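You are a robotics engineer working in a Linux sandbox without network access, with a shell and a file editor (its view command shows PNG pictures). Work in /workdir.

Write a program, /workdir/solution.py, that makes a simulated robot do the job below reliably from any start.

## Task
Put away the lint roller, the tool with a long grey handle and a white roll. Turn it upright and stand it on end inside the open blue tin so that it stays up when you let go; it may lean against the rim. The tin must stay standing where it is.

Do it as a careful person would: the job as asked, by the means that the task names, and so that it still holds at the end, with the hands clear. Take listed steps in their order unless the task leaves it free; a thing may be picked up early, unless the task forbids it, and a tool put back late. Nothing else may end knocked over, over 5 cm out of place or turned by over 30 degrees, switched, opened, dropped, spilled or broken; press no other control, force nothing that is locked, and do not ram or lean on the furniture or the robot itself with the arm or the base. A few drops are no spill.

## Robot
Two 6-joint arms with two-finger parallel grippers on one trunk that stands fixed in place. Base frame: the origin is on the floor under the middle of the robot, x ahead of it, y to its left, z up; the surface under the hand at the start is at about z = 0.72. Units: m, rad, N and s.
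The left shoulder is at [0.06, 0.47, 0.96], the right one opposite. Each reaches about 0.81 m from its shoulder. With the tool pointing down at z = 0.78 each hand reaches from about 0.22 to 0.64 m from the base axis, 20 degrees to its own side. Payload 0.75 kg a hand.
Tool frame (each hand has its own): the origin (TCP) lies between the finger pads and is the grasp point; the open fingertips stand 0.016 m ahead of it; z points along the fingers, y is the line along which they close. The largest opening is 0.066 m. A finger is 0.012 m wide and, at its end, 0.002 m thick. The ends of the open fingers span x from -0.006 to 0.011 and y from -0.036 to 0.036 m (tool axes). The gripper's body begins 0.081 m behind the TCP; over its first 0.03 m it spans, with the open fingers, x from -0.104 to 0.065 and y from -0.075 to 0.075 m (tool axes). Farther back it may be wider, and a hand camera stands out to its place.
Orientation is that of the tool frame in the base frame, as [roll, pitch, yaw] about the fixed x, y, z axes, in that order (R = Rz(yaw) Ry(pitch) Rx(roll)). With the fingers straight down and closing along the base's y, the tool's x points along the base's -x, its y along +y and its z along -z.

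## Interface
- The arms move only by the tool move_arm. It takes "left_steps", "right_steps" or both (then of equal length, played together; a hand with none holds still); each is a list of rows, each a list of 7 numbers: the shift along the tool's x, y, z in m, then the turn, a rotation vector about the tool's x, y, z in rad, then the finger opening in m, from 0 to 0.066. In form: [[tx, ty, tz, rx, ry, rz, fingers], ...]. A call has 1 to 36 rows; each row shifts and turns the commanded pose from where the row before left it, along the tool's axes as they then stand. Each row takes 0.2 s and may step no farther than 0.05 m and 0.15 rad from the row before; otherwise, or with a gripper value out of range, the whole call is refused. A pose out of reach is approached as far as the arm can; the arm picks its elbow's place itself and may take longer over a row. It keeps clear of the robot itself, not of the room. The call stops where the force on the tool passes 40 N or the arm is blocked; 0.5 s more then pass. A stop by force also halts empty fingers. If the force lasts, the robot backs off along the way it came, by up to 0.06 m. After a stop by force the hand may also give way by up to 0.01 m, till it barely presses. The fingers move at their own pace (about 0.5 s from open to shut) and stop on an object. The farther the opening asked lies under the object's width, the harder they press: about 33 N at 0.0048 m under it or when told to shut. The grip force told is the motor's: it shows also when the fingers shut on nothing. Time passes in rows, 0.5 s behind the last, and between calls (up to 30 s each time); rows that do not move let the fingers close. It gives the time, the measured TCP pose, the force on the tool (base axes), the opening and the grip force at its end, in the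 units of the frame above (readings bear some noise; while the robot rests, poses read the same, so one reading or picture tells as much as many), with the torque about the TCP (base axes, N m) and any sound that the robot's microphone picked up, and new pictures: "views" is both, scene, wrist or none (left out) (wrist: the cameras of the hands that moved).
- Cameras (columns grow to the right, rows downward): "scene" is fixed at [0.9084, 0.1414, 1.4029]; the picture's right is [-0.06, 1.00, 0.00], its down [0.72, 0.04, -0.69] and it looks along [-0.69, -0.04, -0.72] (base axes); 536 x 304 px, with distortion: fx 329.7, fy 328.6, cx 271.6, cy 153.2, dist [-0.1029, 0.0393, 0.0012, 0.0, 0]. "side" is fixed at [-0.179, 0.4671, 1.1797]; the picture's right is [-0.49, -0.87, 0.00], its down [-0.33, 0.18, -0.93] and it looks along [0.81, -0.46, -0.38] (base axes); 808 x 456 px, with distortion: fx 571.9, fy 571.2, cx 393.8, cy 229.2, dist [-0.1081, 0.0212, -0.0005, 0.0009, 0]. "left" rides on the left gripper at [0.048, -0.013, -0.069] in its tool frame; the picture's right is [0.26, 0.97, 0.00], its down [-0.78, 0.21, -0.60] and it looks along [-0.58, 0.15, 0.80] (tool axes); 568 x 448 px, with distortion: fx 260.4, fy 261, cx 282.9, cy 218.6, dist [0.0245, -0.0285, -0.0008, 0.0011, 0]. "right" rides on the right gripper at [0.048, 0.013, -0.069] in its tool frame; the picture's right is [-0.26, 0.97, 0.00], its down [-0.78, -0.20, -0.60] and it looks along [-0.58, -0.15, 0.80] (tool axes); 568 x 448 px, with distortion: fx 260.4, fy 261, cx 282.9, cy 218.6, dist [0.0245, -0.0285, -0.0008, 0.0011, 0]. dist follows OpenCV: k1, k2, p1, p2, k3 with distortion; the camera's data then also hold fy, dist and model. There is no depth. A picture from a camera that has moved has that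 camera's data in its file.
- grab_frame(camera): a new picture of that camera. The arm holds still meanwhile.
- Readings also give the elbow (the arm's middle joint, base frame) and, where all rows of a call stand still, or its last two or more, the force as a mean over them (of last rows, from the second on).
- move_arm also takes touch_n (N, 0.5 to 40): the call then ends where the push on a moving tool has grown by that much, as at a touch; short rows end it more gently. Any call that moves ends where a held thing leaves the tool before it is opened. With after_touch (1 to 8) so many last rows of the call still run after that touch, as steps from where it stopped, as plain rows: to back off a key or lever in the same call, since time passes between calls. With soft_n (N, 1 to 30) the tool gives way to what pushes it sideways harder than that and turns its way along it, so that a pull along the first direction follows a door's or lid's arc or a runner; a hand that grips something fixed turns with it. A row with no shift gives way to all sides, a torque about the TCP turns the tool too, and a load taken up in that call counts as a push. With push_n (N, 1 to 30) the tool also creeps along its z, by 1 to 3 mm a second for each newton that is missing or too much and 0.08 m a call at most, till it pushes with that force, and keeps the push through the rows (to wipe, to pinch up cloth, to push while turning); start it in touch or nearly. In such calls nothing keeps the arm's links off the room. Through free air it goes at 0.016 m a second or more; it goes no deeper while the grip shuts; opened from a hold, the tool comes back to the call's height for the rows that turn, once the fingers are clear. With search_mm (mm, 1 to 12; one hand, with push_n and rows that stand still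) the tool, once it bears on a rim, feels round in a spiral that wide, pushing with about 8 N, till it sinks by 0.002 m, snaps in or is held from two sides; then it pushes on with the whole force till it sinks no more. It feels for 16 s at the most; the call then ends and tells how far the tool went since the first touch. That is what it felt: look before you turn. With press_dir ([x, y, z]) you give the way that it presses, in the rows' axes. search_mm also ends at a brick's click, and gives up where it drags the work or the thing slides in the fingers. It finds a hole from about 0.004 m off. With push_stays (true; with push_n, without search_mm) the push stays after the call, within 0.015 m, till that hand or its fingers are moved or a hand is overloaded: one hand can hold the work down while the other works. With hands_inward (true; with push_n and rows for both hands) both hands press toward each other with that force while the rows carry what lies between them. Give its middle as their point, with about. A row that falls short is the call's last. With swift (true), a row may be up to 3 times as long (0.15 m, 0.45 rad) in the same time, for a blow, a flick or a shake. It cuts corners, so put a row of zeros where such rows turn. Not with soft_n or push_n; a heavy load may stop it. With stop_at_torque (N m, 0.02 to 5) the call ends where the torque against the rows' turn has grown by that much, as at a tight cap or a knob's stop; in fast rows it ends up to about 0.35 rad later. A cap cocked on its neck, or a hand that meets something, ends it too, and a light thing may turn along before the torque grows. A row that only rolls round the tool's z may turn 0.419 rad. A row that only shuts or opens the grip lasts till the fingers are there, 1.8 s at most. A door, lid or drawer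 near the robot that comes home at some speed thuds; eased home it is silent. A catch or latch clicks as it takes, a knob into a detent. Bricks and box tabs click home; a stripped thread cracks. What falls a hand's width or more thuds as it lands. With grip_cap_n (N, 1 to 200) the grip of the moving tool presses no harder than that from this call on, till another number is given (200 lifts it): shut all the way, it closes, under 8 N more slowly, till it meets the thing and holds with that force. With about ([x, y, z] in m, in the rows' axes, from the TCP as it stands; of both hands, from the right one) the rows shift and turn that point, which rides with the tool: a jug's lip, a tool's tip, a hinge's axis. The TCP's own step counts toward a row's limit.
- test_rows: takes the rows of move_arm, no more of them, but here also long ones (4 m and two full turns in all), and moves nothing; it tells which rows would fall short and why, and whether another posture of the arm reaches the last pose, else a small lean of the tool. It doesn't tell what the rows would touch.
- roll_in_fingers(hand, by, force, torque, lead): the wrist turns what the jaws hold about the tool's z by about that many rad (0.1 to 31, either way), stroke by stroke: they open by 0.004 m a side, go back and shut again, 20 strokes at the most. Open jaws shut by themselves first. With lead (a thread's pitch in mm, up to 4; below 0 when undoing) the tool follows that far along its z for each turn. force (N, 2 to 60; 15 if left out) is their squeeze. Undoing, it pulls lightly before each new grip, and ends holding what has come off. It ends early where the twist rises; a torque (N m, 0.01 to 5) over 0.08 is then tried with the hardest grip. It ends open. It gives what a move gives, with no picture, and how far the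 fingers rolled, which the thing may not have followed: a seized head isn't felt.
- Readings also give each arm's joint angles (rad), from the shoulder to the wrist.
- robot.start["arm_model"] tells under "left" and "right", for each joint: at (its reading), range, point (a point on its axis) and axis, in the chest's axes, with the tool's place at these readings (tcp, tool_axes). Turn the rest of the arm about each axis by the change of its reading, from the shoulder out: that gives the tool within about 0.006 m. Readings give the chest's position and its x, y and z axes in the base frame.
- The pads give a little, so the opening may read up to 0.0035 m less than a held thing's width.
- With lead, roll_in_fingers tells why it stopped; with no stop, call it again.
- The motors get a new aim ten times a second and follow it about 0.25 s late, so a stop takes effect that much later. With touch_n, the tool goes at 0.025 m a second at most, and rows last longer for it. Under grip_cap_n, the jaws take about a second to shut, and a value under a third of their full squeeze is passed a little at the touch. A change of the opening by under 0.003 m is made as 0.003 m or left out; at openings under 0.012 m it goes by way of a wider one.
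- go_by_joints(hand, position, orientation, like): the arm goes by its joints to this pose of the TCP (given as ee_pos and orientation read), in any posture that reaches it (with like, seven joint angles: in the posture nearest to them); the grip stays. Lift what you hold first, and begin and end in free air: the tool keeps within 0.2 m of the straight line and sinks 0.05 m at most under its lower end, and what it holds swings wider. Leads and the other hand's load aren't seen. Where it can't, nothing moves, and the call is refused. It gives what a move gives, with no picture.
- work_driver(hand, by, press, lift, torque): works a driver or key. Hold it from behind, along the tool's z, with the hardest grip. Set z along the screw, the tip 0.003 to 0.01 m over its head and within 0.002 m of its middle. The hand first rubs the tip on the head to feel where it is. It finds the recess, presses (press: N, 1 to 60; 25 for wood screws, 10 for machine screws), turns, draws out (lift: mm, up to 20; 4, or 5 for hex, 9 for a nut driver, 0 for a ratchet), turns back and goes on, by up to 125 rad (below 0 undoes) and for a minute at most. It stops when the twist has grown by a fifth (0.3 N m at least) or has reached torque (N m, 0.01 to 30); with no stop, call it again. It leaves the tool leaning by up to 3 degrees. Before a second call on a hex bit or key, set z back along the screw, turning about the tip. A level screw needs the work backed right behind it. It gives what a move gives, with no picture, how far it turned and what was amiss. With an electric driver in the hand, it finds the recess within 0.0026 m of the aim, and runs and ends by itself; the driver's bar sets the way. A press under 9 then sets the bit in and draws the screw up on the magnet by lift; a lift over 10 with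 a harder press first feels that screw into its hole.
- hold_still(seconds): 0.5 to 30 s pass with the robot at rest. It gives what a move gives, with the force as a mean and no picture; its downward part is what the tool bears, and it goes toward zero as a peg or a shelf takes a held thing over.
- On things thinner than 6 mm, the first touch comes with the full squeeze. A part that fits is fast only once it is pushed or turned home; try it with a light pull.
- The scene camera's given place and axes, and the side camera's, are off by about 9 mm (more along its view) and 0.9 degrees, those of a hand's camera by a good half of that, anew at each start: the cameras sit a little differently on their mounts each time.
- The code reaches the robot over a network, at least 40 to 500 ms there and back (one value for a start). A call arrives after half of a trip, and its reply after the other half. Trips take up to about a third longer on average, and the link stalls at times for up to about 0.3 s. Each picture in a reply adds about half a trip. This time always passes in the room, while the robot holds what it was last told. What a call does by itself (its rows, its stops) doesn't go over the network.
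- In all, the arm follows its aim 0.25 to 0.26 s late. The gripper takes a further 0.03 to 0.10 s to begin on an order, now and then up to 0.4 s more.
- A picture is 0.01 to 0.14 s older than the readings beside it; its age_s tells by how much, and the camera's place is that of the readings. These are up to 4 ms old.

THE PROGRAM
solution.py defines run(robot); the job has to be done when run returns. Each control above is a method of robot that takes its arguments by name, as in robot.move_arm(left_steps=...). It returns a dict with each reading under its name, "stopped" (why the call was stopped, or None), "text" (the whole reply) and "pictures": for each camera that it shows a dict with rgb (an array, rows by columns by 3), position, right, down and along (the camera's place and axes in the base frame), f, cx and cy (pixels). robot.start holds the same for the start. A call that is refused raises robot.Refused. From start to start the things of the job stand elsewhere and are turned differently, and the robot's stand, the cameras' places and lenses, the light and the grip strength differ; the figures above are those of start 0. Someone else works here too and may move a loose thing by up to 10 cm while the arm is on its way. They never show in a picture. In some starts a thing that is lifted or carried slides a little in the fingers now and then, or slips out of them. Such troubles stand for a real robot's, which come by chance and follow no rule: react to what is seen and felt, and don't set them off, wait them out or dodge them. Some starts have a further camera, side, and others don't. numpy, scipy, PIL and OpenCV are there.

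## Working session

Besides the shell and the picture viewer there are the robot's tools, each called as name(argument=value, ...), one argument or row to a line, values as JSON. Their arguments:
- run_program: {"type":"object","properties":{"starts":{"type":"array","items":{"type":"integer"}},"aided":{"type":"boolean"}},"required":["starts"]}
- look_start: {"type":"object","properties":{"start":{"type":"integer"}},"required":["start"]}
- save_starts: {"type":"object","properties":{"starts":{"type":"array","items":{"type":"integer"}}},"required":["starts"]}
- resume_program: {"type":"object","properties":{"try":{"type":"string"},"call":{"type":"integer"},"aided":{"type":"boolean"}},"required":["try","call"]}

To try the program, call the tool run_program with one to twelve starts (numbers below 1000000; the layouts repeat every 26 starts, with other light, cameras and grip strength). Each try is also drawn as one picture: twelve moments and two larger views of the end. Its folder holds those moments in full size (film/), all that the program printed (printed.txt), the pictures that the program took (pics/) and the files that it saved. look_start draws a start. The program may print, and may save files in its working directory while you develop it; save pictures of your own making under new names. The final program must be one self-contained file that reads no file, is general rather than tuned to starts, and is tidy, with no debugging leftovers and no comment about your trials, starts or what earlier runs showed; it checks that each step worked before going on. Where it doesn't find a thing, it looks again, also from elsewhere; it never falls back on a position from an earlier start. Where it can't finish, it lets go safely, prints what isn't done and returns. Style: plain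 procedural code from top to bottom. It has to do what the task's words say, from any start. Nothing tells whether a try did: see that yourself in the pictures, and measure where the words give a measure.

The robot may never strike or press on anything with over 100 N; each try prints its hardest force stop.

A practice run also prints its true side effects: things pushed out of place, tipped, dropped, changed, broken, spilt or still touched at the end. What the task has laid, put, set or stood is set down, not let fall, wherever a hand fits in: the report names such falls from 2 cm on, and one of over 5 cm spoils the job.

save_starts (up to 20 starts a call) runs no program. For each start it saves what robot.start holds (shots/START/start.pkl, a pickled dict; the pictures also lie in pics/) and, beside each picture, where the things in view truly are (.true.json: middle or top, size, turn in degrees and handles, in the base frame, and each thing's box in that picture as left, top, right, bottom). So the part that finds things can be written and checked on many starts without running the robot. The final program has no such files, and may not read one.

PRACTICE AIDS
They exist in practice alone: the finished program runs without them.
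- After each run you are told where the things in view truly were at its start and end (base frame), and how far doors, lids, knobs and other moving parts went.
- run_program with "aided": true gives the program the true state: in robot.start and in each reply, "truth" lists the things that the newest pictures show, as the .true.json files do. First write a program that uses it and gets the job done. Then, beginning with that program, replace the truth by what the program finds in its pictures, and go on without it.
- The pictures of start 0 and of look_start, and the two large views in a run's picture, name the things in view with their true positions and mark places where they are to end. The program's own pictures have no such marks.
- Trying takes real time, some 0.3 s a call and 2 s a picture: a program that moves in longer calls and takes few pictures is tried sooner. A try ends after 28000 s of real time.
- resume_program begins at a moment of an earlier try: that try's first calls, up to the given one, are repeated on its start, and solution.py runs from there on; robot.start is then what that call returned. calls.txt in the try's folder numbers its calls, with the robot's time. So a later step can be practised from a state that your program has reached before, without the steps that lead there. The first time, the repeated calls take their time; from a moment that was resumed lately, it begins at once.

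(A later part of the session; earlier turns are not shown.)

```bash
cd /workdir && cat parts/1_head.py parts/3_plan.py
```

```text
"""Stand the lint roller, roll down, in the open blue tin.

Outline models of the roller and the tin are fitted to the pictures together with the errors of
the cameras. One hand takes the roller by its handle and turns it upright; the other hand's camera
watches from the side while the roll is lined up with the tin, lowered and let go.
"""
import itertools

import cv2
import numpy as np
from scipy import ndimage
from scipy.spatial.transform import Rotation

UP = np.array([0.0, 0.0, 1.0])
TABLE_Z = 0.72
TABLE_NEAR_EDGE = 0.325

TIN_RADIUS = 0.044
TIN_HEIGHT = 0.11
TIN_FLOOR = 0.004

# Stations along the roller run from the end of the roll to the tip of the handle.
ROLLER_LENGTH = 0.224
ROLL_RADIUS = 0.0255
ROLL_SPAN = (0.004, 0.104)
# The handle is flattened: each station has its largest and its smallest radius.
HANDLE = [(0.107, 0.0145, 0.0145), (0.12, 0.0115, 0.0105), (0.132, 0.0104, 0.0085), (0.145, 0.011, 0.0085),
          (0.168, 0.0135, 0.0095), (0.19, 0.0135, 0.0095), (0.205, 0.0125, 0.009), (0.215, 0.0106, 0.008),
          (0.221, 0.0068, 0.006), (ROLLER_LENGTH, 0.0, 0.0)]
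# The fingers hold the handle best by its waist, which is also nearest to the weight of the roll.
WAIST = 0.131

OPEN = 0.066
# Edges of an open finger that its hand's camera sees against the background, and a point within them.
FINGER_EDGES = [((-0.0019, 0.033, 0.016), (0.0078, 0.033, 0.016)),
                ((-0.0019, 0.033, 0.016), (-0.009, 0.0349, -0.004)),
                ((0.0078, 0.0353, 0.016), (0.0119, 0.0439, -0.004))]
FINGER_CORE = np.array([0.003, 0.035, 0.0])
# The hand, without its fingertips, as balls (x, y, z, radius) in the tool's frame.
HAND_BALLS = np.array([(0.0, y, -0.022, 0.013) for y in (-0.036, 0.036)] + [(0.011, 0, -0.044, 0.011)]
                      + [(x, y, -0.058, 0.015) for x in (-0.017, 0.017) for y in (-0.046, 0.046)]
                      + [(x, y, -0.097, 0.019) for x in (-0.016, 0.016) for y in (-0.065, -0.022, 0.022, 0.065)]
                      + [(0.049, 0, -0.075, 0.02), (-0.08, 0, -0.118, 0.032)]
                      + [(0, 0, -0.145, 0.035), (0, 0, -0.2, 0.04)])

SIDE = {"left": 1, "right": -1}
OTHER = {"left": "right", "right": "left"}
SHOULDER = {hand: np.array([0.06, 0.47 * side, 0.96]) for hand, side in SIDE.items()}
UPPER_ARM = np.array([0.0595, 0.0, 0.3])
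FOREARM = 0.3
HAND_LENGTH = 0.2
JOINTS_LOW = np.array([-3.0, -1.75, 0.3, -3.0, -1.78, -3.01])
JOINTS_HIGH = np.array([3.0, 1.19, 2.9, 3.0, 2.15, 3.01])
# From shoulder to wrist. Much farther out, the joints' friction reads as a force that stops the arm.
EASY_STRETCH, LONGEST_STRETCH = 0.56, 0.578
STRAIGHT_ELBOW, SLACK_ELBOW, FOLDED_ELBOW = 0.9, 1.05, 2.35
# By how much a joint's command has to lead it, against friction and weight, to raise or lower its angle.
LEAD_UP = np.array([0.003, 0.005, 0.007, 0.003, 0.003, 0.004])
LEAD_DOWN = np.array([-0.003, -0.036, -0.01, -0.004, -0.007, -0.004])
LEAD_LOW = np.array([-0.004, -0.08, -0.05, -0.005, -0.04, -0.005])
LEAD_HIGH = np.array([0.004, 0.035, 0.04, 0.005, 0.04, 0.005])
LEAST_LEAD_UP, LEAST_LEAD_DOWN = -0.003, np.array([0.003, 0.015, 0.003, 0.003, 0.003, 0.003])
BEARS_WEIGHT = np.array([False, True, True, False, True, False])
# The tool's longest step in a row.
BRISK, STEADY, GENTLE = 0.035, 0.022, 0.01

CHOOSY_ATTEMPTS, MOST_ATTEMPTS = 3, 10
REST_SWING = 0.5
HOVER = 0.065
# Heights of the roll's end over the foot of the tin.
ENTRY_HEIGHT = TIN_HEIGHT + 0.025
CARRY_HEIGHT = TIN_HEIGHT + 0.055


# ---------------------------------------------------------------- geometry

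def unit(vector):
    vector = np.asarray(vector, float)
    return vector / (np.linalg.norm(vector, axis=-1, keepdims=True) + 1e-12)


def turn(rotation_vector):
    return cv2.Rodrigues(np.asarray(rotation_vector, float))[0]


def heading(angle):
    return np.array([np.cos(angle), np.sin(angle), 0.0])


def level(vector):
    return unit(np.asarray(vector) * [1, 1, 0])


def frame(axis, toward):
    """Axes, as columns, with z along axis and x as near to toward as it can be."""
    z = unit(axis)
    y = unit(np.cross(z, toward))
    return np.column_stack([np.cross(y, z), y, z])


# ---------------------------------------------------------------- kinematics

def arm_pose(hand, joints):
    """The TCP, the tool's axes and the elbow at these six joint angles."""
    upper = turn([0, 0, joints[0]]) @ turn([0, joints[1], 0])
    lower = upper @ turn([0, joints[2], 0])
    axes = lower @ turn([0, 0, joints[3]]) @ turn([0, joints[4], 0]) @ turn([0, 0, joints[5]])
    elbow = SHOULDER[hand] + upper @ UPPER_ARM
    return elbow + FOREARM * lower[:, 2] + HAND_LENGTH * axes[:, 2], axes, elbow


def wrist_from_shoulder(hand, tcp, axes):
    return tcp - HAND_LENGTH * axes[:, 2] - SHOULDER[hand]


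def joints_for(hand, tcp, axes, twist=0.0, stretch=LONGEST_STRETCH + 0.008):
    """Joint angles for a pose, the last one near twist. A pose beyond stretch is drawn in toward the shoulder."""
    x, y, z = wrist_from_shoulder(hand, tcp, axes)
    out = min(np.hypot(x, y), np.sqrt(max(stretch ** 2 - z * z, 0)))
    upper, crook = np.linalg.norm(UPPER_ARM), np.arctan2(UPPER_ARM[0], UPPER_ARM[2])
    bend = np.arccos(np.clip((out * out + z * z - upper ** 2 - FOREARM ** 2) / (2 * upper * FOREARM), -1, 1))
    swing = np.arctan2(y, x)
    lift = np.arctan2(out, z) - np.arctan2(FOREARM * np.sin(bend), upper + FOREARM * np.cos(bend)) - crook
    wrist = (turn([0, 0, swing]) @ turn([0, lift + bend + crook, 0])).T @ axes
    # Rolling the forearm is of no use while the wrist is nearly straight.
    roll = np.arctan(wrist[1, 2] / (wrist[0, 2] or 1e-9)) * np.clip(np.hypot(*wrist[:2, 2]) / 0.1 - 0.5, 0, 1)
    wrist = turn([0, 0, -roll]) @ wrist
    twist += (np.arctan2(wrist[1, 0], wrist[1, 1]) - twist + np.pi) % (2 * np.pi) - np.pi
    return np.array([swing, lift, bend + crook, roll, np.arctan2(wrist[0, 2], wrist[2, 2]), twist])


def within_reach(hand, tcp, axes, twist):
    """Joint angles for the pose, with the hand tilted a little where that spares the arm's stretch."""
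    wrist = wrist_from_shoulder(hand, tcp, axes)
    hinge = np.cross(axes[:, 2], unit(wrist))
    tilt = (np.linalg.norm(wrist) - LONGEST_STRETCH) / (HAND_LENGTH * np.linalg.norm(hinge) + 1e-6)
    return joints_for(hand, tcp, turn(np.clip(tilt, 0, 0.15) * unit(hinge)) @ axes, twist)


def raised(hand, joints, height):
    """The posture with the tool so much higher, and the arm well short of full stretch."""
    tcp, axes, _ = arm_pose(hand, joints)
    return joints_for(hand, tcp + height * UP, axes, joints[5], EASY_STRETCH)


def turned_early(hand, joints, far):
    """The posture with the TCP in the same place, but the hand already turned as in the far one."""
    tcp, (far_tcp, far_axes, _) = arm_pose(hand, joints)[0], arm_pose(hand, far)
    swing = frame(UP, tcp - SHOULDER[hand]) @ frame(UP, far_tcp - SHOULDER[hand]).T
    return joints_for(hand, tcp, swing @ far_axes, far[5], EASY_STRETCH)


def resting_posture(hand, swing):
    """The hand drawn back and high, its camera looking down over the table."""
    outward = heading(-SIDE[hand] * swing)
    return joints_for(hand, SHOULDER[hand] + 0.22 * outward + 0.2 * UP, frame(0.53 * outward - UP, -UP))


def watching_posture(hand, foot, distance):
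    """The hand so far short of the tin, its camera looking at the rim and the space above it."""
    outward = level(foot - SHOULDER[hand])
    return joints_for(hand, foot - distance * outward + 0.28 * UP, frame(outward - UP, -UP))


def held_pose(tool, grip):
    """The held roller's end and axis. A grip is that end and axis in the tool's frame."""
    return tool[0] + tool[1] @ grip[0], tool[1] @ grip[1]


def tool_for(grip, end, axis, toward):
    """The tool's pose that puts a held roller at end and axis, with the fingers pointing toward."""
    axes = frame(axis, toward) @ frame(grip[1], UP).T
    return end - axes @ grip[0], axes


def standing_pose(hand, grip, foot, height, lean):
    """The tool's pose with the roll's end so high over the tin's foot, the handle leaning to the shoulder."""
    outward = level(foot - SHOULDER[hand])
    axis = UP * np.cos(lean) - outward * np.sin(lean)
    offset = np.tan(lean) * np.clip(TIN_HEIGHT - height, 0, 0.09) - min(0.1 * lean, 0.005)
    end = foot + height * UP + offset * outward
    for _ in range(3):
        tcp, axes = tool_for(grip, end, axis, outward)
        outward = level(tcp - SHOULDER[hand])
    return tcp, axes


def approach(hand, end, axis, sideways):
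    """The way in which the hand comes to a roller on the table: from above, or level if it stands on end."""
    return turn(axis * sideways) @ (level(end - SHOULDER[hand]) if axis[2] > 0.85 else -UP)


# ---------------------------------------------------------------- obstacles

LEVELS = TABLE_Z + np.arange(0.01, 0.4, 0.01)
TALLEST_THING = 0.2


def room_map(views, roller, tin, stops):
    """Distances to whatever stands on the table: columns through which no camera sees bare wood."""
    cells = GRID[:, :, None] + LEVELS[LEVELS < TABLE_Z + TALLEST_THING, None] * UP
    through = np.any([colour_at(view, "wood", cells) for view in views], 0)
    solid = np.zeros(GRID.shape[:2] + LEVELS.shape, bool)
    solid[..., :cells.shape[2]] = ~np.logical_or.accumulate(through, 2)
    solid[GRID[..., 0] < TABLE_NEAR_EDGE] = False
    solid = ndimage.binary_opening(solid, np.ones((2, 2, 1), bool))
    solid[~solid[..., 4]] = False
    end, axis = roller["place"], roller["axes"][:, 2]
    along = np.clip((GRID - end) @ axis, 0, ROLLER_LENGTH)
    solid[np.linalg.norm((GRID - end - along[..., None] * axis)[..., :2], axis=-1) < 0.035 + 0.03 * axis[2]] = False
    solid[np.linalg.norm((GRID - tin["place"])[..., :2], axis=-1) < 0.075] = False
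    solid[0, 0, 0] = True
    return dict(distance=ndimage.distance_transform_edt(~solid) * 0.01 - 0.005, foot=tin["place"], top=TIN_HEIGHT,
                near_side=min(tin["place"][0], end[0] + 0.08 * axis[0]), stops=stops)


def clearance(room, balls):
    """The least gap between these balls and the table, the tin or anything else on the table."""
    cells = (balls[:, :3] - GRID[0, 0] - LEVELS[0] * UP) / 0.01
    x, y, z = (balls[:, :3] - room["foot"]).T
    to_tin = np.hypot(np.maximum(np.hypot(x, y) - TIN_RADIUS, 0), np.maximum(z - room["top"], 0))
    to_others = ndimage.map_coordinates(room["distance"], cells.T, order=1, cval=1.0)
    return (np.min([z + 0.015, to_tin, to_others], 0) - balls[:, 3]).min()


def arm_balls(hand, joints):
    tcp, axes, elbow = arm_pose(hand, joints)
    forearm = np.linspace(tcp - HAND_LENGTH * axes[:, 2], elbow, 5)[1:]
    return np.vstack([np.c_[tcp + HAND_BALLS[:, :3] @ axes.T, HAND_BALLS[:, 3]], np.c_[forearm, [0.035] * 4]])


def fingertip_balls(tcp, axes, opening):
    return np.c_[tcp + np.outer([1, -1], axes[:, 1]) * (opening / 2 + 0.003) + 0.006 * axes[:, 2], [0.009] * 2]


def roller_balls(end, axis):
    stations = np.array([0.015, 0.05, 0.09, 0.14, 0.18, 0.21])
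    return np.c_[end + stations[:, None] * axis, np.where(stations < ROLL_SPAN[1], ROLL_RADIUS + 0.003, 0.014)]


# ---------------------------------------------------------------- planning

# Shapes of a grasp: the station, the fingers' slant toward the roll, and on which side of the hand the roll is.
STANDING_SHAPES = list(itertools.product((WAIST, 0.141, 0.155, 0.18), np.radians([-10, 0, 8, 16, 26]), (1,)))
SHIFTING_SHAPES = list(itertools.product((WAIST, 0.16, 0.195, 0.07), np.radians([-20, 0, 20]), (1, -1)))
# Steeper slants reach farther, but keep the hand's body clear of the roller only in these shapes.
SHIFTING_SHAPES += [(station, np.radians(slant), flip) for station, slant, flip in
                    [(WAIST, 38, 1), (0.16, 38, 1), (0.16, 38, -1), (0.195, 38, 1), (0.195, 38, -1),
                     (0.07, -38, -1), (0.03, -38, -1)]]
DETOUR_COST, HOPELESS = 8, 100


def excess(value, limit, scale):
    return (max(value - limit, 0) / scale) ** 2


def crowding(gap):
    return excess(-gap, -0.035, 0.015) + excess(-gap, -0.008, 0.002)


def path_cost(room, hand, start, stop, grip):
    """How near the arm and its load come to things between two postures.

    A load is best carried low, over the table, and upright, so that its weight does not twist it in the fingers.
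    """
    cost = 0
    for joints in np.linspace(start, stop, 14):
        tcp, axes, _ = arm_pose(hand, joints)
        cost += crowding(clearance(room, np.vstack([arm_balls(hand, joints), fingertip_balls(tcp, axes, OPEN)])) - 0.01)
        if grip is not None:
            balls = roller_balls(*held_pose((tcp, axes), grip))
            cost += crowding(clearance(room, balls) - 0.01)
            cost += excess(balls[:, 2].min(), TABLE_Z + 0.1, 0.25) + excess(room["near_side"], balls[2, 0], 0.08)
            cost += 0.4 * (1 - (axes @ grip[1])[2])
    return cost


def waypoint(room, hand, low, far, grip=None):
    """A posture above the low one, or part way to the far one, that gives a clear way between the two."""
    postures = [raised(hand, low + share * (far - low), height)
                for height in np.arange(0, 0.25, 0.04) for share in (0, 0.2, 0.4)]
    if grip is not None:
        early = [turned_early(hand, joints, far) for joints in postures]
        postures += [joints for joints in early if joints[2] < FOLDED_ELBOW]
    return min(postures, key=lambda joints: path_cost(room, hand, low, joints, grip)
               + path_cost(room, hand, joints, far, grip))


def pose_cost(room, hand, pose):
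    """How awkward a pose is: out of reach, close to things, or stretched, which counts more after force stops."""
    stretch = np.linalg.norm(wrist_from_shoulder(hand, *pose))
    if stretch > LONGEST_STRETCH:
        return np.inf
    joints = joints_for(hand, *pose)
    if (joints < JOINTS_LOW)[:5].any() or (joints > JOINTS_HIGH)[:5].any():
        return np.inf
    return (1 + 2 * room["stops"]) * excess(stretch, 0.52, 0.04) + crowding(clearance(room, arm_balls(hand, joints)))


def table_pose_cost(room, hand, pose):
    """The same for a pose on the table, where the wrist has to stay bent so that it can steer."""
    cost = pose_cost(room, hand, pose)
    if cost == np.inf:
        return cost
    roll, pitch = np.abs(joints_for(hand, *pose)[3:5])
    return cost + excess(-pitch, -0.6, 0.15) if pitch > 0.3 and roll < 1.0 else np.inf


def standing_cost(room, hand, grip, present=None):
    """The cost of standing the roller in the tin with this grip, and the best lean; the present one is preferred."""
    options = [(max(pose_cost(room, hand, standing_pose(hand, grip, room["foot"], height, lean))
                    for height in (TIN_FLOOR, ENTRY_HEIGHT)) + (lean / 0.06) ** 2, lean)
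               for lean in np.radians([9, 6, 3, 0])]
    return min(options, key=lambda option: option[0] - 1.5 * (option[1] == present))


def planned_grip(station, slant, flip, sideways, width):
    """The grip with the pads centred on a station, slanting toward the roll and as deep as the table lets them."""
    axis = np.array([-flip * np.cos(slant), 0, -np.sin(slant)])
    room_below = ROLL_RADIUS - 0.004 - 0.008 * abs(np.sin(slant)) - (width / 2 + 0.007) * abs(np.sin(sideways))
    depth = min(room_below / (np.cos(slant) * np.cos(sideways)) - 0.016, 0.004)
    return np.array([0.003, 0, -depth]) - (station + 0.01 * np.sin(slant)) * axis, axis


def standing_costs(room):
    """The cost at the tin for each hand and shape of grasp. Far up the handle, the roller sags in the fingers."""
    costs = {}
    for hand, (station, slant, flip) in itertools.product(SIDE, STANDING_SHAPES):
        grips = [planned_grip(station, slant + sag, flip, 0, 0) for sag in {0, 10 * (station - WAIST)}]
        costs[hand, (station, slant, flip)] = max(standing_cost(room, hand, grip)[0] for grip in grips)
    return costs


def grasp_options(room, hand, end, axis, shapes, failed):
    """The reachable grasps of these shapes on the roller; those like one that has failed cost more."""
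    options = []
    for (station, slant, flip), sideways in itertools.product(shapes, np.radians(np.arange(-40, 41, 10))):
        on_roll = station < ROLL_SPAN[1]
        width = 2 * ROLL_RADIUS if on_roll else 0.025
        opening = min(width + 0.027, OPEN)
        grip = planned_grip(station, slant, flip, sideways, width)
        toward = approach(hand, end, axis, sideways)
        tcp, axes = tool_for(grip, end, axis, toward)
        cost = table_pose_cost(room, hand, (tcp, axes))
        # Held level with its camera underneath, the hand would not see the roller against the table.
        if cost == np.inf or (on_roll and abs(sideways) > 0.2) or (axis[2] > 0.85 and flip == 1):
            continue
        joints = joints_for(hand, tcp - HOVER * toward, axes)
        for over in (joints, raised(hand, joints, 0.06)):
            cost += 0.5 * crowding(clearance(room, arm_balls(hand, over)))
        cost += crowding(clearance(room, fingertip_balls(tcp + 0.025 * UP, axes, opening)))
        # Tilted far sideways, the hand gets no more than its fingertips round the handle.
        cost += (sideways / 0.25) ** 2 + excess(abs(sideways), 0.36, 0.06)
        cost += excess(abs(slant), 0.3, 0.3)
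        cost += 2 if on_roll else (station - WAIST) / 0.008 + excess(station, 0.16, 0.01)
        cost += sum(3 * np.exp(-np.sum((axes - earlier["axes"]) ** 2) / 0.1) for earlier in failed)
        options.append(dict(cost=cost, hand=hand, axes=axes, shape=(station, slant, flip), grip=grip, sideways=sideways,
                            toward=toward, twist=joints[5], width=width, opening=opening, direct=True))
    return options


def cheapest(options):
    return min(options, key=lambda option: option["cost"], default=dict(cost=np.inf))


def direct_plan(room, end, axis, standing, failed=()):
    """The best grasp after which the same hand can stand the roller in the tin."""
    return cheapest(dict(option, cost=option["cost"] + cost)
                    for (hand, shape), cost in standing.items() if cost < np.inf
                    for option in grasp_options(room, hand, end, axis, [shape], failed))


def laying_places(room):
    """Free places (cost, end, axis) for the roller: cheap where it is easily taken and cannot roll off the table."""
    standing = {key: cost for key, cost in standing_costs(room).items() if key[1][0] < 0.15}
    rows = min(room["near_side"], 0.52) + np.array([0.02, 0.06, 0.1])
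    places = []
    for x, y, yaw in itertools.product(rows, np.arange(-0.2, 0.31, 0.05), np.radians([130, 180, 230])):
        axis = heading(yaw)
        end = np.array([x, y, TABLE_Z + ROLL_RADIUS]) - 0.06 * axis
        if clearance(room, roller_balls(end + 0.03 * UP, axis)) > 0.035:
            overhang = excess(room["near_side"], end[0] + ROLLER_LENGTH * axis[0], 0.05)
            rolling = abs(axis[1]) * (1 + excess(TABLE_NEAR_EDGE + 0.2, x, 0.03))
            places.append((direct_plan(room, end, axis, standing)["cost"] + overhang + rolling, end, axis))
    return [place for place in places if place[0] < np.inf]


def best_laying(room, hand, grip, places, sag=(0, 0, 0)):
    """Where, and with which pose of the tool, the roller is best laid. Its end may have sagged from this grip."""
    options = []
    for (onward, end, axis), sideways in itertools.product(places, np.radians([0, -12, 12])):
        tcp, axes = tool_for(grip, end, axis, approach(hand, end, axis, sideways))
        cost = max(table_pose_cost(room, hand, (tcp, axes)), pose_cost(room, hand, (tcp - axes @ sag, axes)))
        options.append(dict(cost=onward + cost + (sideways / 0.25) ** 2, end=end, pose=(tcp, axes)))
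    return cheapest(options)


def make_plan(room, roller, failed):
    """A grasp for the roller: a direct one, or one for first laying it somewhere better."""
    end, axis = roller["place"], roller["axes"][:, 2]
    options = [direct_plan(room, end, axis, standing_costs(room), failed)]
    if options[0]["cost"] > DETOUR_COST + 2:
        places = laying_places(room)
        grasps = [option for hand in SIDE for option in grasp_options(room, hand, end, axis, SHIFTING_SHAPES, failed)]
        for grasp in sorted(grasps, key=lambda option: option["cost"])[:20]:
            onward = best_laying(room, grasp["hand"], grasp["grip"], places)["cost"]
            cost = DETOUR_COST + 0.7 * grasp["cost"] + max(0.5 * onward, onward - 5)
            options.append(dict(grasp, cost=cost, direct=False))
    return dict(cheapest(options), roller=roller)
```

```bash
cd /workdir && cat parts/4_move.py parts/5_job.py
```

```text
# ---------------------------------------------------------------- moving

def tool_read(reading, hand):
    return np.array(reading[hand + "_ee_pos"]), Rotation.from_euler("xyz", reading[hand + "_orientation"]).as_matrix()


def joints_read(reading, hand):
    side = -SIDE[hand]
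    return np.delete(reading[hand + "_joint angles"], 2) * [side, 1, 1, side, 1, side]


def eased(hand, start, stop, pace):
    """Postures from start to stop, one for each row, that speed up and slow down softly."""
    poses = [arm_pose(hand, joints) for joints in np.linspace(start, stop, 9)]
    step = max(max(np.linalg.norm(b[0] - a[0]), np.linalg.norm(b[1] - a[1]) / 5.6) for a, b in zip(poses, poses[1:]))
    shares = np.linspace(0, 1, int(4 * np.pi * step / pace) + 2)[1:]
    return [start + (stop - start) * np.sin(share * np.pi / 2) ** 2 for share in shares]


def play(state, hand, postures, lead=0.0):
    """Command these postures as rows; False if the arm was stopped or fell short."""
    poses = [arm_pose(hand, joints) for joints in [state["aim"][hand], *postures]]
    opening = state["opening"][hand]
    rows = [np.r_[(b[0] - a[0]) @ a[1], Rotation.from_matrix(a[1].T @ b[1]).as_rotvec(), opening].tolist()
            for a, b in zip(poses, poses[1:])]
    for first in range(0, len(rows), 36):
        reading = state["reading"] = state["robot"].move_arm(**{hand + "_steps": rows[first:first + 36]})
        if reading["stopped"] or "out of reach" in reading["text"]:
            state["stops"] += "force" in str(reading["stopped"])
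            state["aim"][hand] = joints_read(reading, hand) + (0 if reading["stopped"] else lead)
            return False
    state["aim"][hand] = postures[-1]
    return True


def bound_aim(state, hand, before):
    """Keep the reckoned command from drifting.

    It cannot lie far behind a joint that has just turned, nor far from one that bears no weight.
    """
    now = joints_read(state["reading"], hand)
    lead = state["aim"][hand] - now
    lead = np.where(now > before + 0.02, np.maximum(lead, LEAST_LEAD_UP), lead)
    lead = np.where(now < before - 0.02, np.minimum(lead, LEAST_LEAD_DOWN), lead)
    state["aim"][hand] = now + np.where(BEARS_WEIGHT, lead, np.clip(lead, LEAD_LOW, LEAD_HIGH))


def turn_joints(state, hand, target, pace):
    """Turn the joints to target, each command leading its joint by what holds it back; True on arrival."""
    for _ in range(3):
        now, aim = joints_read(state["reading"], hand), state["aim"][hand]
        lead = np.clip(aim - now, LEAD_LOW, LEAD_HIGH)
        lead = np.where(target > now + 0.002, np.maximum(lead, LEAD_UP), lead)
        lead = np.where(target < now - 0.002, np.minimum(lead, LEAD_DOWN), lead)
        postures = eased(hand, aim, now + lead, BRISK) + eased(hand, now + lead, target + lead, pace)
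        played = play(state, hand, postures, lead)
        bound_aim(state, hand, now)
        if played or state["reading"]["stopped"]:
            break
    miss = np.linalg.norm(tool_read(state["reading"], hand)[0] - arm_pose(hand, target)[0])
    return miss < 0.04 and not state["reading"]["stopped"]


def travel(state, hand, target, pace):
    """Go to a posture; True on arrival.

    A stretched arm is drawn in by the shoulder first and then by the elbow: pulling against each
    other, their friction would read as a force that stops the arm.
    """
    now, postures = joints_read(state["reading"], hand), [target]
    if now[2] < min(STRAIGHT_ELBOW, target[2]) and target[1] < now[1] + 0.002:
        if target[2] > SLACK_ELBOW:
            postures.insert(0, now + (target - now) * (SLACK_ELBOW - now[2]) / (target[2] - now[2]))
        bend = postures[0][2] - now[2] + 0.003
        postures.insert(0, postures[0] + [0, -0.01, -bend, 0, bend + 0.01, 0])
    return all(turn_joints(state, hand, np.clip(posture, JOINTS_LOW, JOINTS_HIGH), pace) for posture in postures)


def shift(state, hand, offset):
    """Move the tool gently by offset."""
    tcp, axes = tool_read(state["reading"], hand)
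    twist = joints_read(state["reading"], hand)[5]
    return travel(state, hand, within_reach(hand, tcp + offset, axes, twist), GENTLE)


def rest(state, hand, swing):
    """Bring the hand to its resting place; True once it is there."""
    posture = resting_posture(hand, swing)
    return (np.abs(posture - joints_read(state["reading"], hand)).max() < 0.1
            or any(travel(state, hand, posture, BRISK) for _ in range(4)))


def set_fingers(state, hand, opening):
    if opening != state["opening"][hand]:
        state["opening"][hand] = opening
        play(state, hand, [state["aim"][hand]] * 4)


def finger_gap(state, hand):
    return state["reading"][hand + "_finger_gap"]


def holding(state, hand):
    return state["opening"][hand] == 0 and finger_gap(state, hand) > 0.012


# ---------------------------------------------------------------- looking

def calibrate(state, hand, picture):
    """Find how the hand's camera sits on its mount, once a picture shows the open fingers clearly."""
    if hand not in state["mount"] and finger_gap(state, hand) > OPEN - 0.001:
        error = mount_error(picture, tool_read(state["reading"], hand))
        if error is not None:
            state["mount"][hand] = error


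def take_views(state, hands):
    """New views from these hands' cameras, followed by those of the fixed cameras."""
    state["reading"] = state["robot"].hold_still(seconds=0.5)
    views = []
    for camera in [*hands, *state["fixed"]]:
        picture = state["robot"].grab_frame(camera=camera)["pictures"][camera]
        if camera in SIDE:
            calibrate(state, camera, picture)
            mount = state["mount"].get(camera, np.zeros(6))
            views.append(hand_view(picture, tool_read(state["reading"], camera), mount))
        else:
            views.append(fixed_view(picture))
    return views


def stands_in(roller, tin):
    """Whether the roller is upright, with the top of its roll down inside the tin's mouth."""
    axis = roller["axes"][:, 2]
    x, y, z = roller["place"] + ROLL_SPAN[1] * axis - tin["place"]
    return np.hypot(x, y) < TIN_RADIUS - 0.015 and z < ROLL_SPAN[1] + 0.02 and axis[2] > 0.85


def clear_of(roller, tin):
    """Whether the middle of the roll is outside the tin."""
    x, y, _ = roller["place"] + np.mean(ROLL_SPAN) * roller["axes"][:, 2] - tin["place"]
    return np.hypot(x, y) > TIN_RADIUS + 0.01


def survey(state):
    """The views, the tin and the roller, on the table or in the tin; looks from elsewhere for what is missing."""
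    for swing in (REST_SWING, REST_SWING + 0.35, REST_SWING - 0.35, REST_SWING):
        for hand in SIDE:
            rest(state, hand, swing)
        views = take_views(state, SIDE)
        found_tin = search_tin(views)
        fitted, tin, roller = best_roller([fit_found(views, [found_tin, found])
                                           for found in (search_lying_roller(views), search_roller_on_end(views))])
        if tin and roller and roller["seen"].sum() >= 130 and clear_of(roller, tin):
            return fitted, tin, roller
        views, tin = fit_found(views, [found_tin])
        if not tin:
            continue
        standing = [as_placed(tin, views), as_placed(search_standing_roller(views, tin), views)]
        views, tin, roller = fit_found(views, standing)
        if tin and roller and roller["seen"].max() >= 42 and stands_in(roller, tin):
            return views, tin, roller
    return views, tin, None


def see_on_table(state, hand, roller):
    """The roller before the hand, and the error of the tool's read pose; None if that camera does not show it."""
    views = take_views(state, [hand])
    tin = search_tin(views)
    views, _, roller = best_roller([fit_found(views, [tin, found])
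                                    for found in (search_roller_near(views, roller), search_lying_roller(views))])
    return (roller, views[0]["moved"]) if roller and roller["seen"][0] >= 25 else (None, None)


def see_held(state, hand, grip, enough=60):
    """The tin, and the grip on the roller as it is now, errors of the read pose included.

    Both are None unless two views show the roller, with enough points of its outline between them.
    """
    views = take_views(state, [OTHER[hand]])
    views, tin = fit_found(views, [search_tin(views)])
    if not tin:
        return None, None
    tcp, axes = tool = tool_read(state["reading"], hand)
    rollers = [roller_model(*held_pose(tool, grip), FREE_DOUBT),
               search_held_roller(views, tool, grip, swivel=1.5, drift=0.008),
               search_held_roller(views, tool, grip, swivel=0.3, drift=0.04)]
    views, tin, roller = best_roller([fit_found(views, [as_placed(tin, views), as_placed(roller, views)])
                                      for roller in rollers])
    second, best = np.sort(roller["seen"])[-2:] if tin and roller else (0, 0)
    if second < 15 or second + best < enough:
        return None, None
    return tin, ((roller["place"] - tcp) @ axes, roller["axes"][:, 2] @ axes)


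def present_grip(state, hand, grip):
    """The grip as it is seen now, else as it was."""
    return holding(state, hand) and see_held(state, hand, grip)[1] or grip


# ---------------------------------------------------------------- the job

def grasp_posture(plan, roller, error, short):
    """The posture so far short of the planned grasp, allowing for the error of the tool's read pose."""
    tcp, axes = tool_for(plan["grip"], roller["place"], roller["axes"][:, 2], plan["toward"])
    return within_reach(plan["hand"], tcp - short * plan["toward"] - error[:3], turn(-error[3:]) @ axes, plan["twist"])


def displacement(roller, earlier):
    return np.linalg.norm(roller_balls(roller["place"], roller["axes"][:, 2])
                          - roller_balls(earlier["place"], earlier["axes"][:, 2]), axis=1).max()


def take_roller(state, room, plan):
    """Close in on the roller step by step, looking each time, and shut the fingers; True if they hold it."""
    hand, roller, error, height_errors = plan["hand"], plan["roller"], np.zeros(6), []
    over = waypoint(room, hand, grasp_posture(plan, roller, error, HOVER), joints_read(state["reading"], hand))
    if not travel(state, hand, over, BRISK):
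        return False
    # A tilted hand can go the last bit only once its lower finger has come in.
    steps = [HOVER, 0.028, 0.002 + 0.01 * abs(np.tan(plan["sideways"]))]
    for _ in range(9):
        pace = STEADY if steps[0] == HOVER else GENTLE
        if not travel(state, hand, grasp_posture(plan, roller, error, steps[0]), pace):
            return False
        earlier = roller
        roller, error = see_on_table(state, hand, earlier)
        if not roller or displacement(roller, earlier) > 0.025:
            print("The roller is not where it was; looking for it again.")
            return False
        height_errors.append(error[2])
        error[2] = np.mean(height_errors)
        tcp, axes, _ = arm_pose(hand, grasp_posture(plan, roller, error, steps[0]))
        along, aside, deeper = np.abs((tcp - tool_read(state["reading"], hand)[0]) @ axes)
        if max(0.6 * along, aside, deeper) < 0.004 + 0.15 * steps[0]:
            steps.pop(0)
            set_fingers(state, hand, plan["opening"] if steps else plan["width"] + 0.008)
        if not steps:
            travel(state, hand, grasp_posture(plan, roller, error, 0), GENTLE)
            set_fingers(state, hand, 0)
            return holding(state, hand) and finger_gap(state, hand) < plan["width"] + 0.009
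    return False


def lift_roller(state, plan, choosy):
    """Raise the hand till the roller is seen to hang free; gives the grip as it is then.

    If choosy, a roller that sags instead of coming off the table is put back, to be taken anew.
    """
    hand, grip = plan["hand"], plan["grip"]
    low = joints_read(state["reading"], hand)
    for _ in range(3):
        if not holding(state, hand) or not shift(state, hand, 0.06 * UP):
            break
        grip = present_grip(state, hand, grip)
        if held_pose(tool_read(state["reading"], hand), grip)[0][2] > TABLE_Z + ROLL_RADIUS + 0.015:
            break
        if choosy and holding(state, hand) and travel(state, hand, low, GENTLE):
            set_fingers(state, hand, plan["opening"])
    return grip


def carry(state, room, hand, grip, posture):
    """Bring the held roller to a posture by a clear way; True on arrival. Stops if the fingers feel it move."""
    gap = finger_gap(state, hand)
    over = waypoint(room, hand, joints_read(state["reading"], hand), posture, grip)
    return all(travel(state, hand, target, STEADY) and abs(finger_gap(state, hand) - gap) < 0.001
               for target in (over, posture))


def lay_down(state, room, plan, grip):
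    """Lay the held roller where it can be taken well, else where it lay: the roll first, then the handle."""
    hand, end, axis = plan["hand"], plan["roller"]["place"], plan["roller"]["axes"][:, 2]
    back = dict(cost=1000, end=end, pose=tool_for(plan["grip"], end, axis, plan["toward"]))
    laying = cheapest([best_laying(room, hand, plan["grip"], laying_places(room), grip[0] - plan["grip"][0]), back])
    end, (lowest, axes) = laying["end"], laying["pose"]
    along, twist = axes @ plan["grip"][1], joints_for(hand, lowest, axes)[5]
    if not carry(state, room, hand, grip, within_reach(hand, end + HOVER * UP - axes @ grip[0], axes, twist)):
        return
    for above, share in ((0.025, 1), (0, 0.95), (0, 0.65), (0, 0.35), (-0.002, 0)):
        if share > 0.9:
            grip = present_grip(state, hand, grip)
        axis, hinge = axes @ grip[1], np.cross(along, UP)
        pitch = np.arctan2(axis[2], axis @ along)
        lever = ROLL_RADIUS * UP - turn(-pitch * hinge) @ axes @ grip[0]
        tcp = end + (above - ROLL_RADIUS) * UP + turn(share * max(pitch, 0) * hinge) @ lever
        tcp[2] = max(tcp[2], lowest[2])
        if not holding(state, hand) or not travel(state, hand, within_reach(hand, tcp, axes, twist), GENTLE):
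            break
    if above <= 0:
        set_fingers(state, hand, plan["opening"])


def let_go_safely(state, room, plan, grip):
    """Lay the roller down if it is still held; failing that, lower it on to the table where it is."""
    hand = plan["hand"]
    for _ in range(4):
        if holding(state, hand):
            rest(state, OTHER[hand], REST_SWING)
            lay_down(state, room, plan, grip)
            grip = present_grip(state, hand, grip)
    if holding(state, hand):
        balls = roller_balls(*held_pose(tool_read(state["reading"], hand), grip))
        shift(state, hand, (TABLE_Z - (balls[:, 2] - balls[:, 3]).min()) * UP)


def standing_posture(room, hand, grip, height, lean):
    return joints_for(hand, *standing_pose(hand, grip, room["foot"], height, lean))


def stand_in_tin(state, room, hand, grip):
    """Turn the held roller upright, carry it over the tin and lower it; gives the grip as last seen."""
    for _ in range(3):
        cost, lean = standing_cost(room, hand, grip)
        if cost > HOPELESS or not holding(state, hand):
            break
        if carry(state, room, hand, grip, raised(hand, standing_posture(room, hand, grip, CARRY_HEIGHT, lean), 0)):
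            return lower_into_tin(state, room, hand, grip, lean)
        grip = present_grip(state, hand, grip)
    return grip


def let_go_in_tin(state, room, hand):
    """Open the fingers and raise them off the rim by the shoulder alone, so that they cannot dip into the tin."""
    higher = joints_read(state["reading"], hand) - [0, 0.015, 0, 0, 0, 0]
    set_fingers(state, hand, OPEN)
    travel(state, hand, higher, GENTLE)
    room["top"] = ROLLER_LENGTH


def lower_into_tin(state, room, hand, grip, lean):
    """Line the roll up with the tin, lower it by what the cameras show, and let it go on the tin's floor."""
    distances, height, landings = itertools.cycle((0.25, 0.2, 0.3)), CARRY_HEIGHT, 0
    travel(state, OTHER[hand], watching_posture(OTHER[hand], room["foot"], next(distances)), BRISK)
    for _ in range(16):
        tin, seen = see_held(state, hand, grip, 90 if height > TIN_HEIGHT else 60)
        if not holding(state, hand):
            return grip
        if tin:
            room["foot"], grip = tin["place"], seen
        elif height > TIN_HEIGHT:
            travel(state, OTHER[hand], watching_posture(OTHER[hand], room["foot"], next(distances)), BRISK)
            continue
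        end, axis = held_pose(tool_read(state["reading"], hand), grip)
        height = end[2] - room["foot"][2]
        if height > TIN_HEIGHT:
            cost, lean = standing_cost(room, hand, grip, lean)
            if cost > HOPELESS:
                return grip
        wanted = held_pose(standing_pose(hand, grip, room["foot"], height, lean), grip)
        miss = np.abs(roller_balls(end, axis) - roller_balls(*wanted))[:3, :2].max()
        if miss < 0.025 and height < TIN_FLOOR + 0.007 * (1 + min(landings, 2)) and landings:
            let_go_in_tin(state, room, hand)
            return grip
        if height > TIN_HEIGHT + 0.01:
            height = ENTRY_HEIGHT if miss > 0.006 or height > ENTRY_HEIGHT + 0.015 else height - 0.05
        elif miss < 0.025 and landings < 4:
            height = max(height - 0.05 * (miss < 0.01), TIN_FLOOR - 0.001)
            landings += height < TIN_FLOOR
        else:
            shift(state, hand, (CARRY_HEIGHT - height) * UP)
            height, landings = CARRY_HEIGHT, 0
            continue
        travel(state, hand, standing_posture(room, hand, grip, height, lean), GENTLE)
    shift(state, hand, (CARRY_HEIGHT - height) * UP)
    return grip


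def withdraw(state, room, hand):
    """Draw the open hand back along its fingers, then up and away to its resting place."""
    for _ in range(2):
        if shift(state, hand, -0.09 * tool_read(state["reading"], hand)[1][:, 2]):
            break
    state["opening"][hand] = OPEN
    over = waypoint(room, hand, joints_read(state["reading"], hand), resting_posture(hand, REST_SWING))
    travel(state, hand, over, STEADY)
    rest(state, hand, REST_SWING)


def run(robot):
    start = robot.start
    state = dict(robot=robot, reading=start, mount={}, stops=0, opening={hand: OPEN for hand in SIDE},
                 aim={hand: joints_read(start, hand) for hand in SIDE},
                 fixed=[camera for camera in start["pictures"] if camera not in SIDE])
    for hand in SIDE:
        calibrate(state, hand, start["pictures"][hand])
    plans = []
    while True:
        if not all([rest(state, hand, REST_SWING) for hand in SIDE]):
            print("Not done: an arm cannot be drawn back.")
            return
        views, tin, roller = survey(state)
        if not tin or not roller:
            print("Not done: I cannot find the", "lint roller." if tin else "blue tin.")
            return
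        if stands_in(roller, tin):
            print("The lint roller stands in the tin.")
            return
        if len(plans) == MOST_ATTEMPTS:
            print("Not done: the lint roller is still not in the tin.")
            return
        room = room_map(views, roller, tin, min(state["stops"], 3))
        plan = make_plan(room, roller, [plan for plan in plans if displacement(roller, plan["roller"]) < 0.025])
        if plan["cost"] == np.inf:
            print("Not done: the lint roller or the tin is out of reach.")
            return
        plans.append(plan)
        hand = plan["hand"]
        if take_roller(state, room, plan):
            grip = lift_roller(state, plan, choosy=len(plans) <= CHOOSY_ATTEMPTS)
            if plan["direct"]:
                grip = stand_in_tin(state, room, hand, grip)
            let_go_safely(state, room, plan, grip)
        set_fingers(state, hand, state["opening"][hand] or plan["opening"])
        withdraw(state, room, hand)
```

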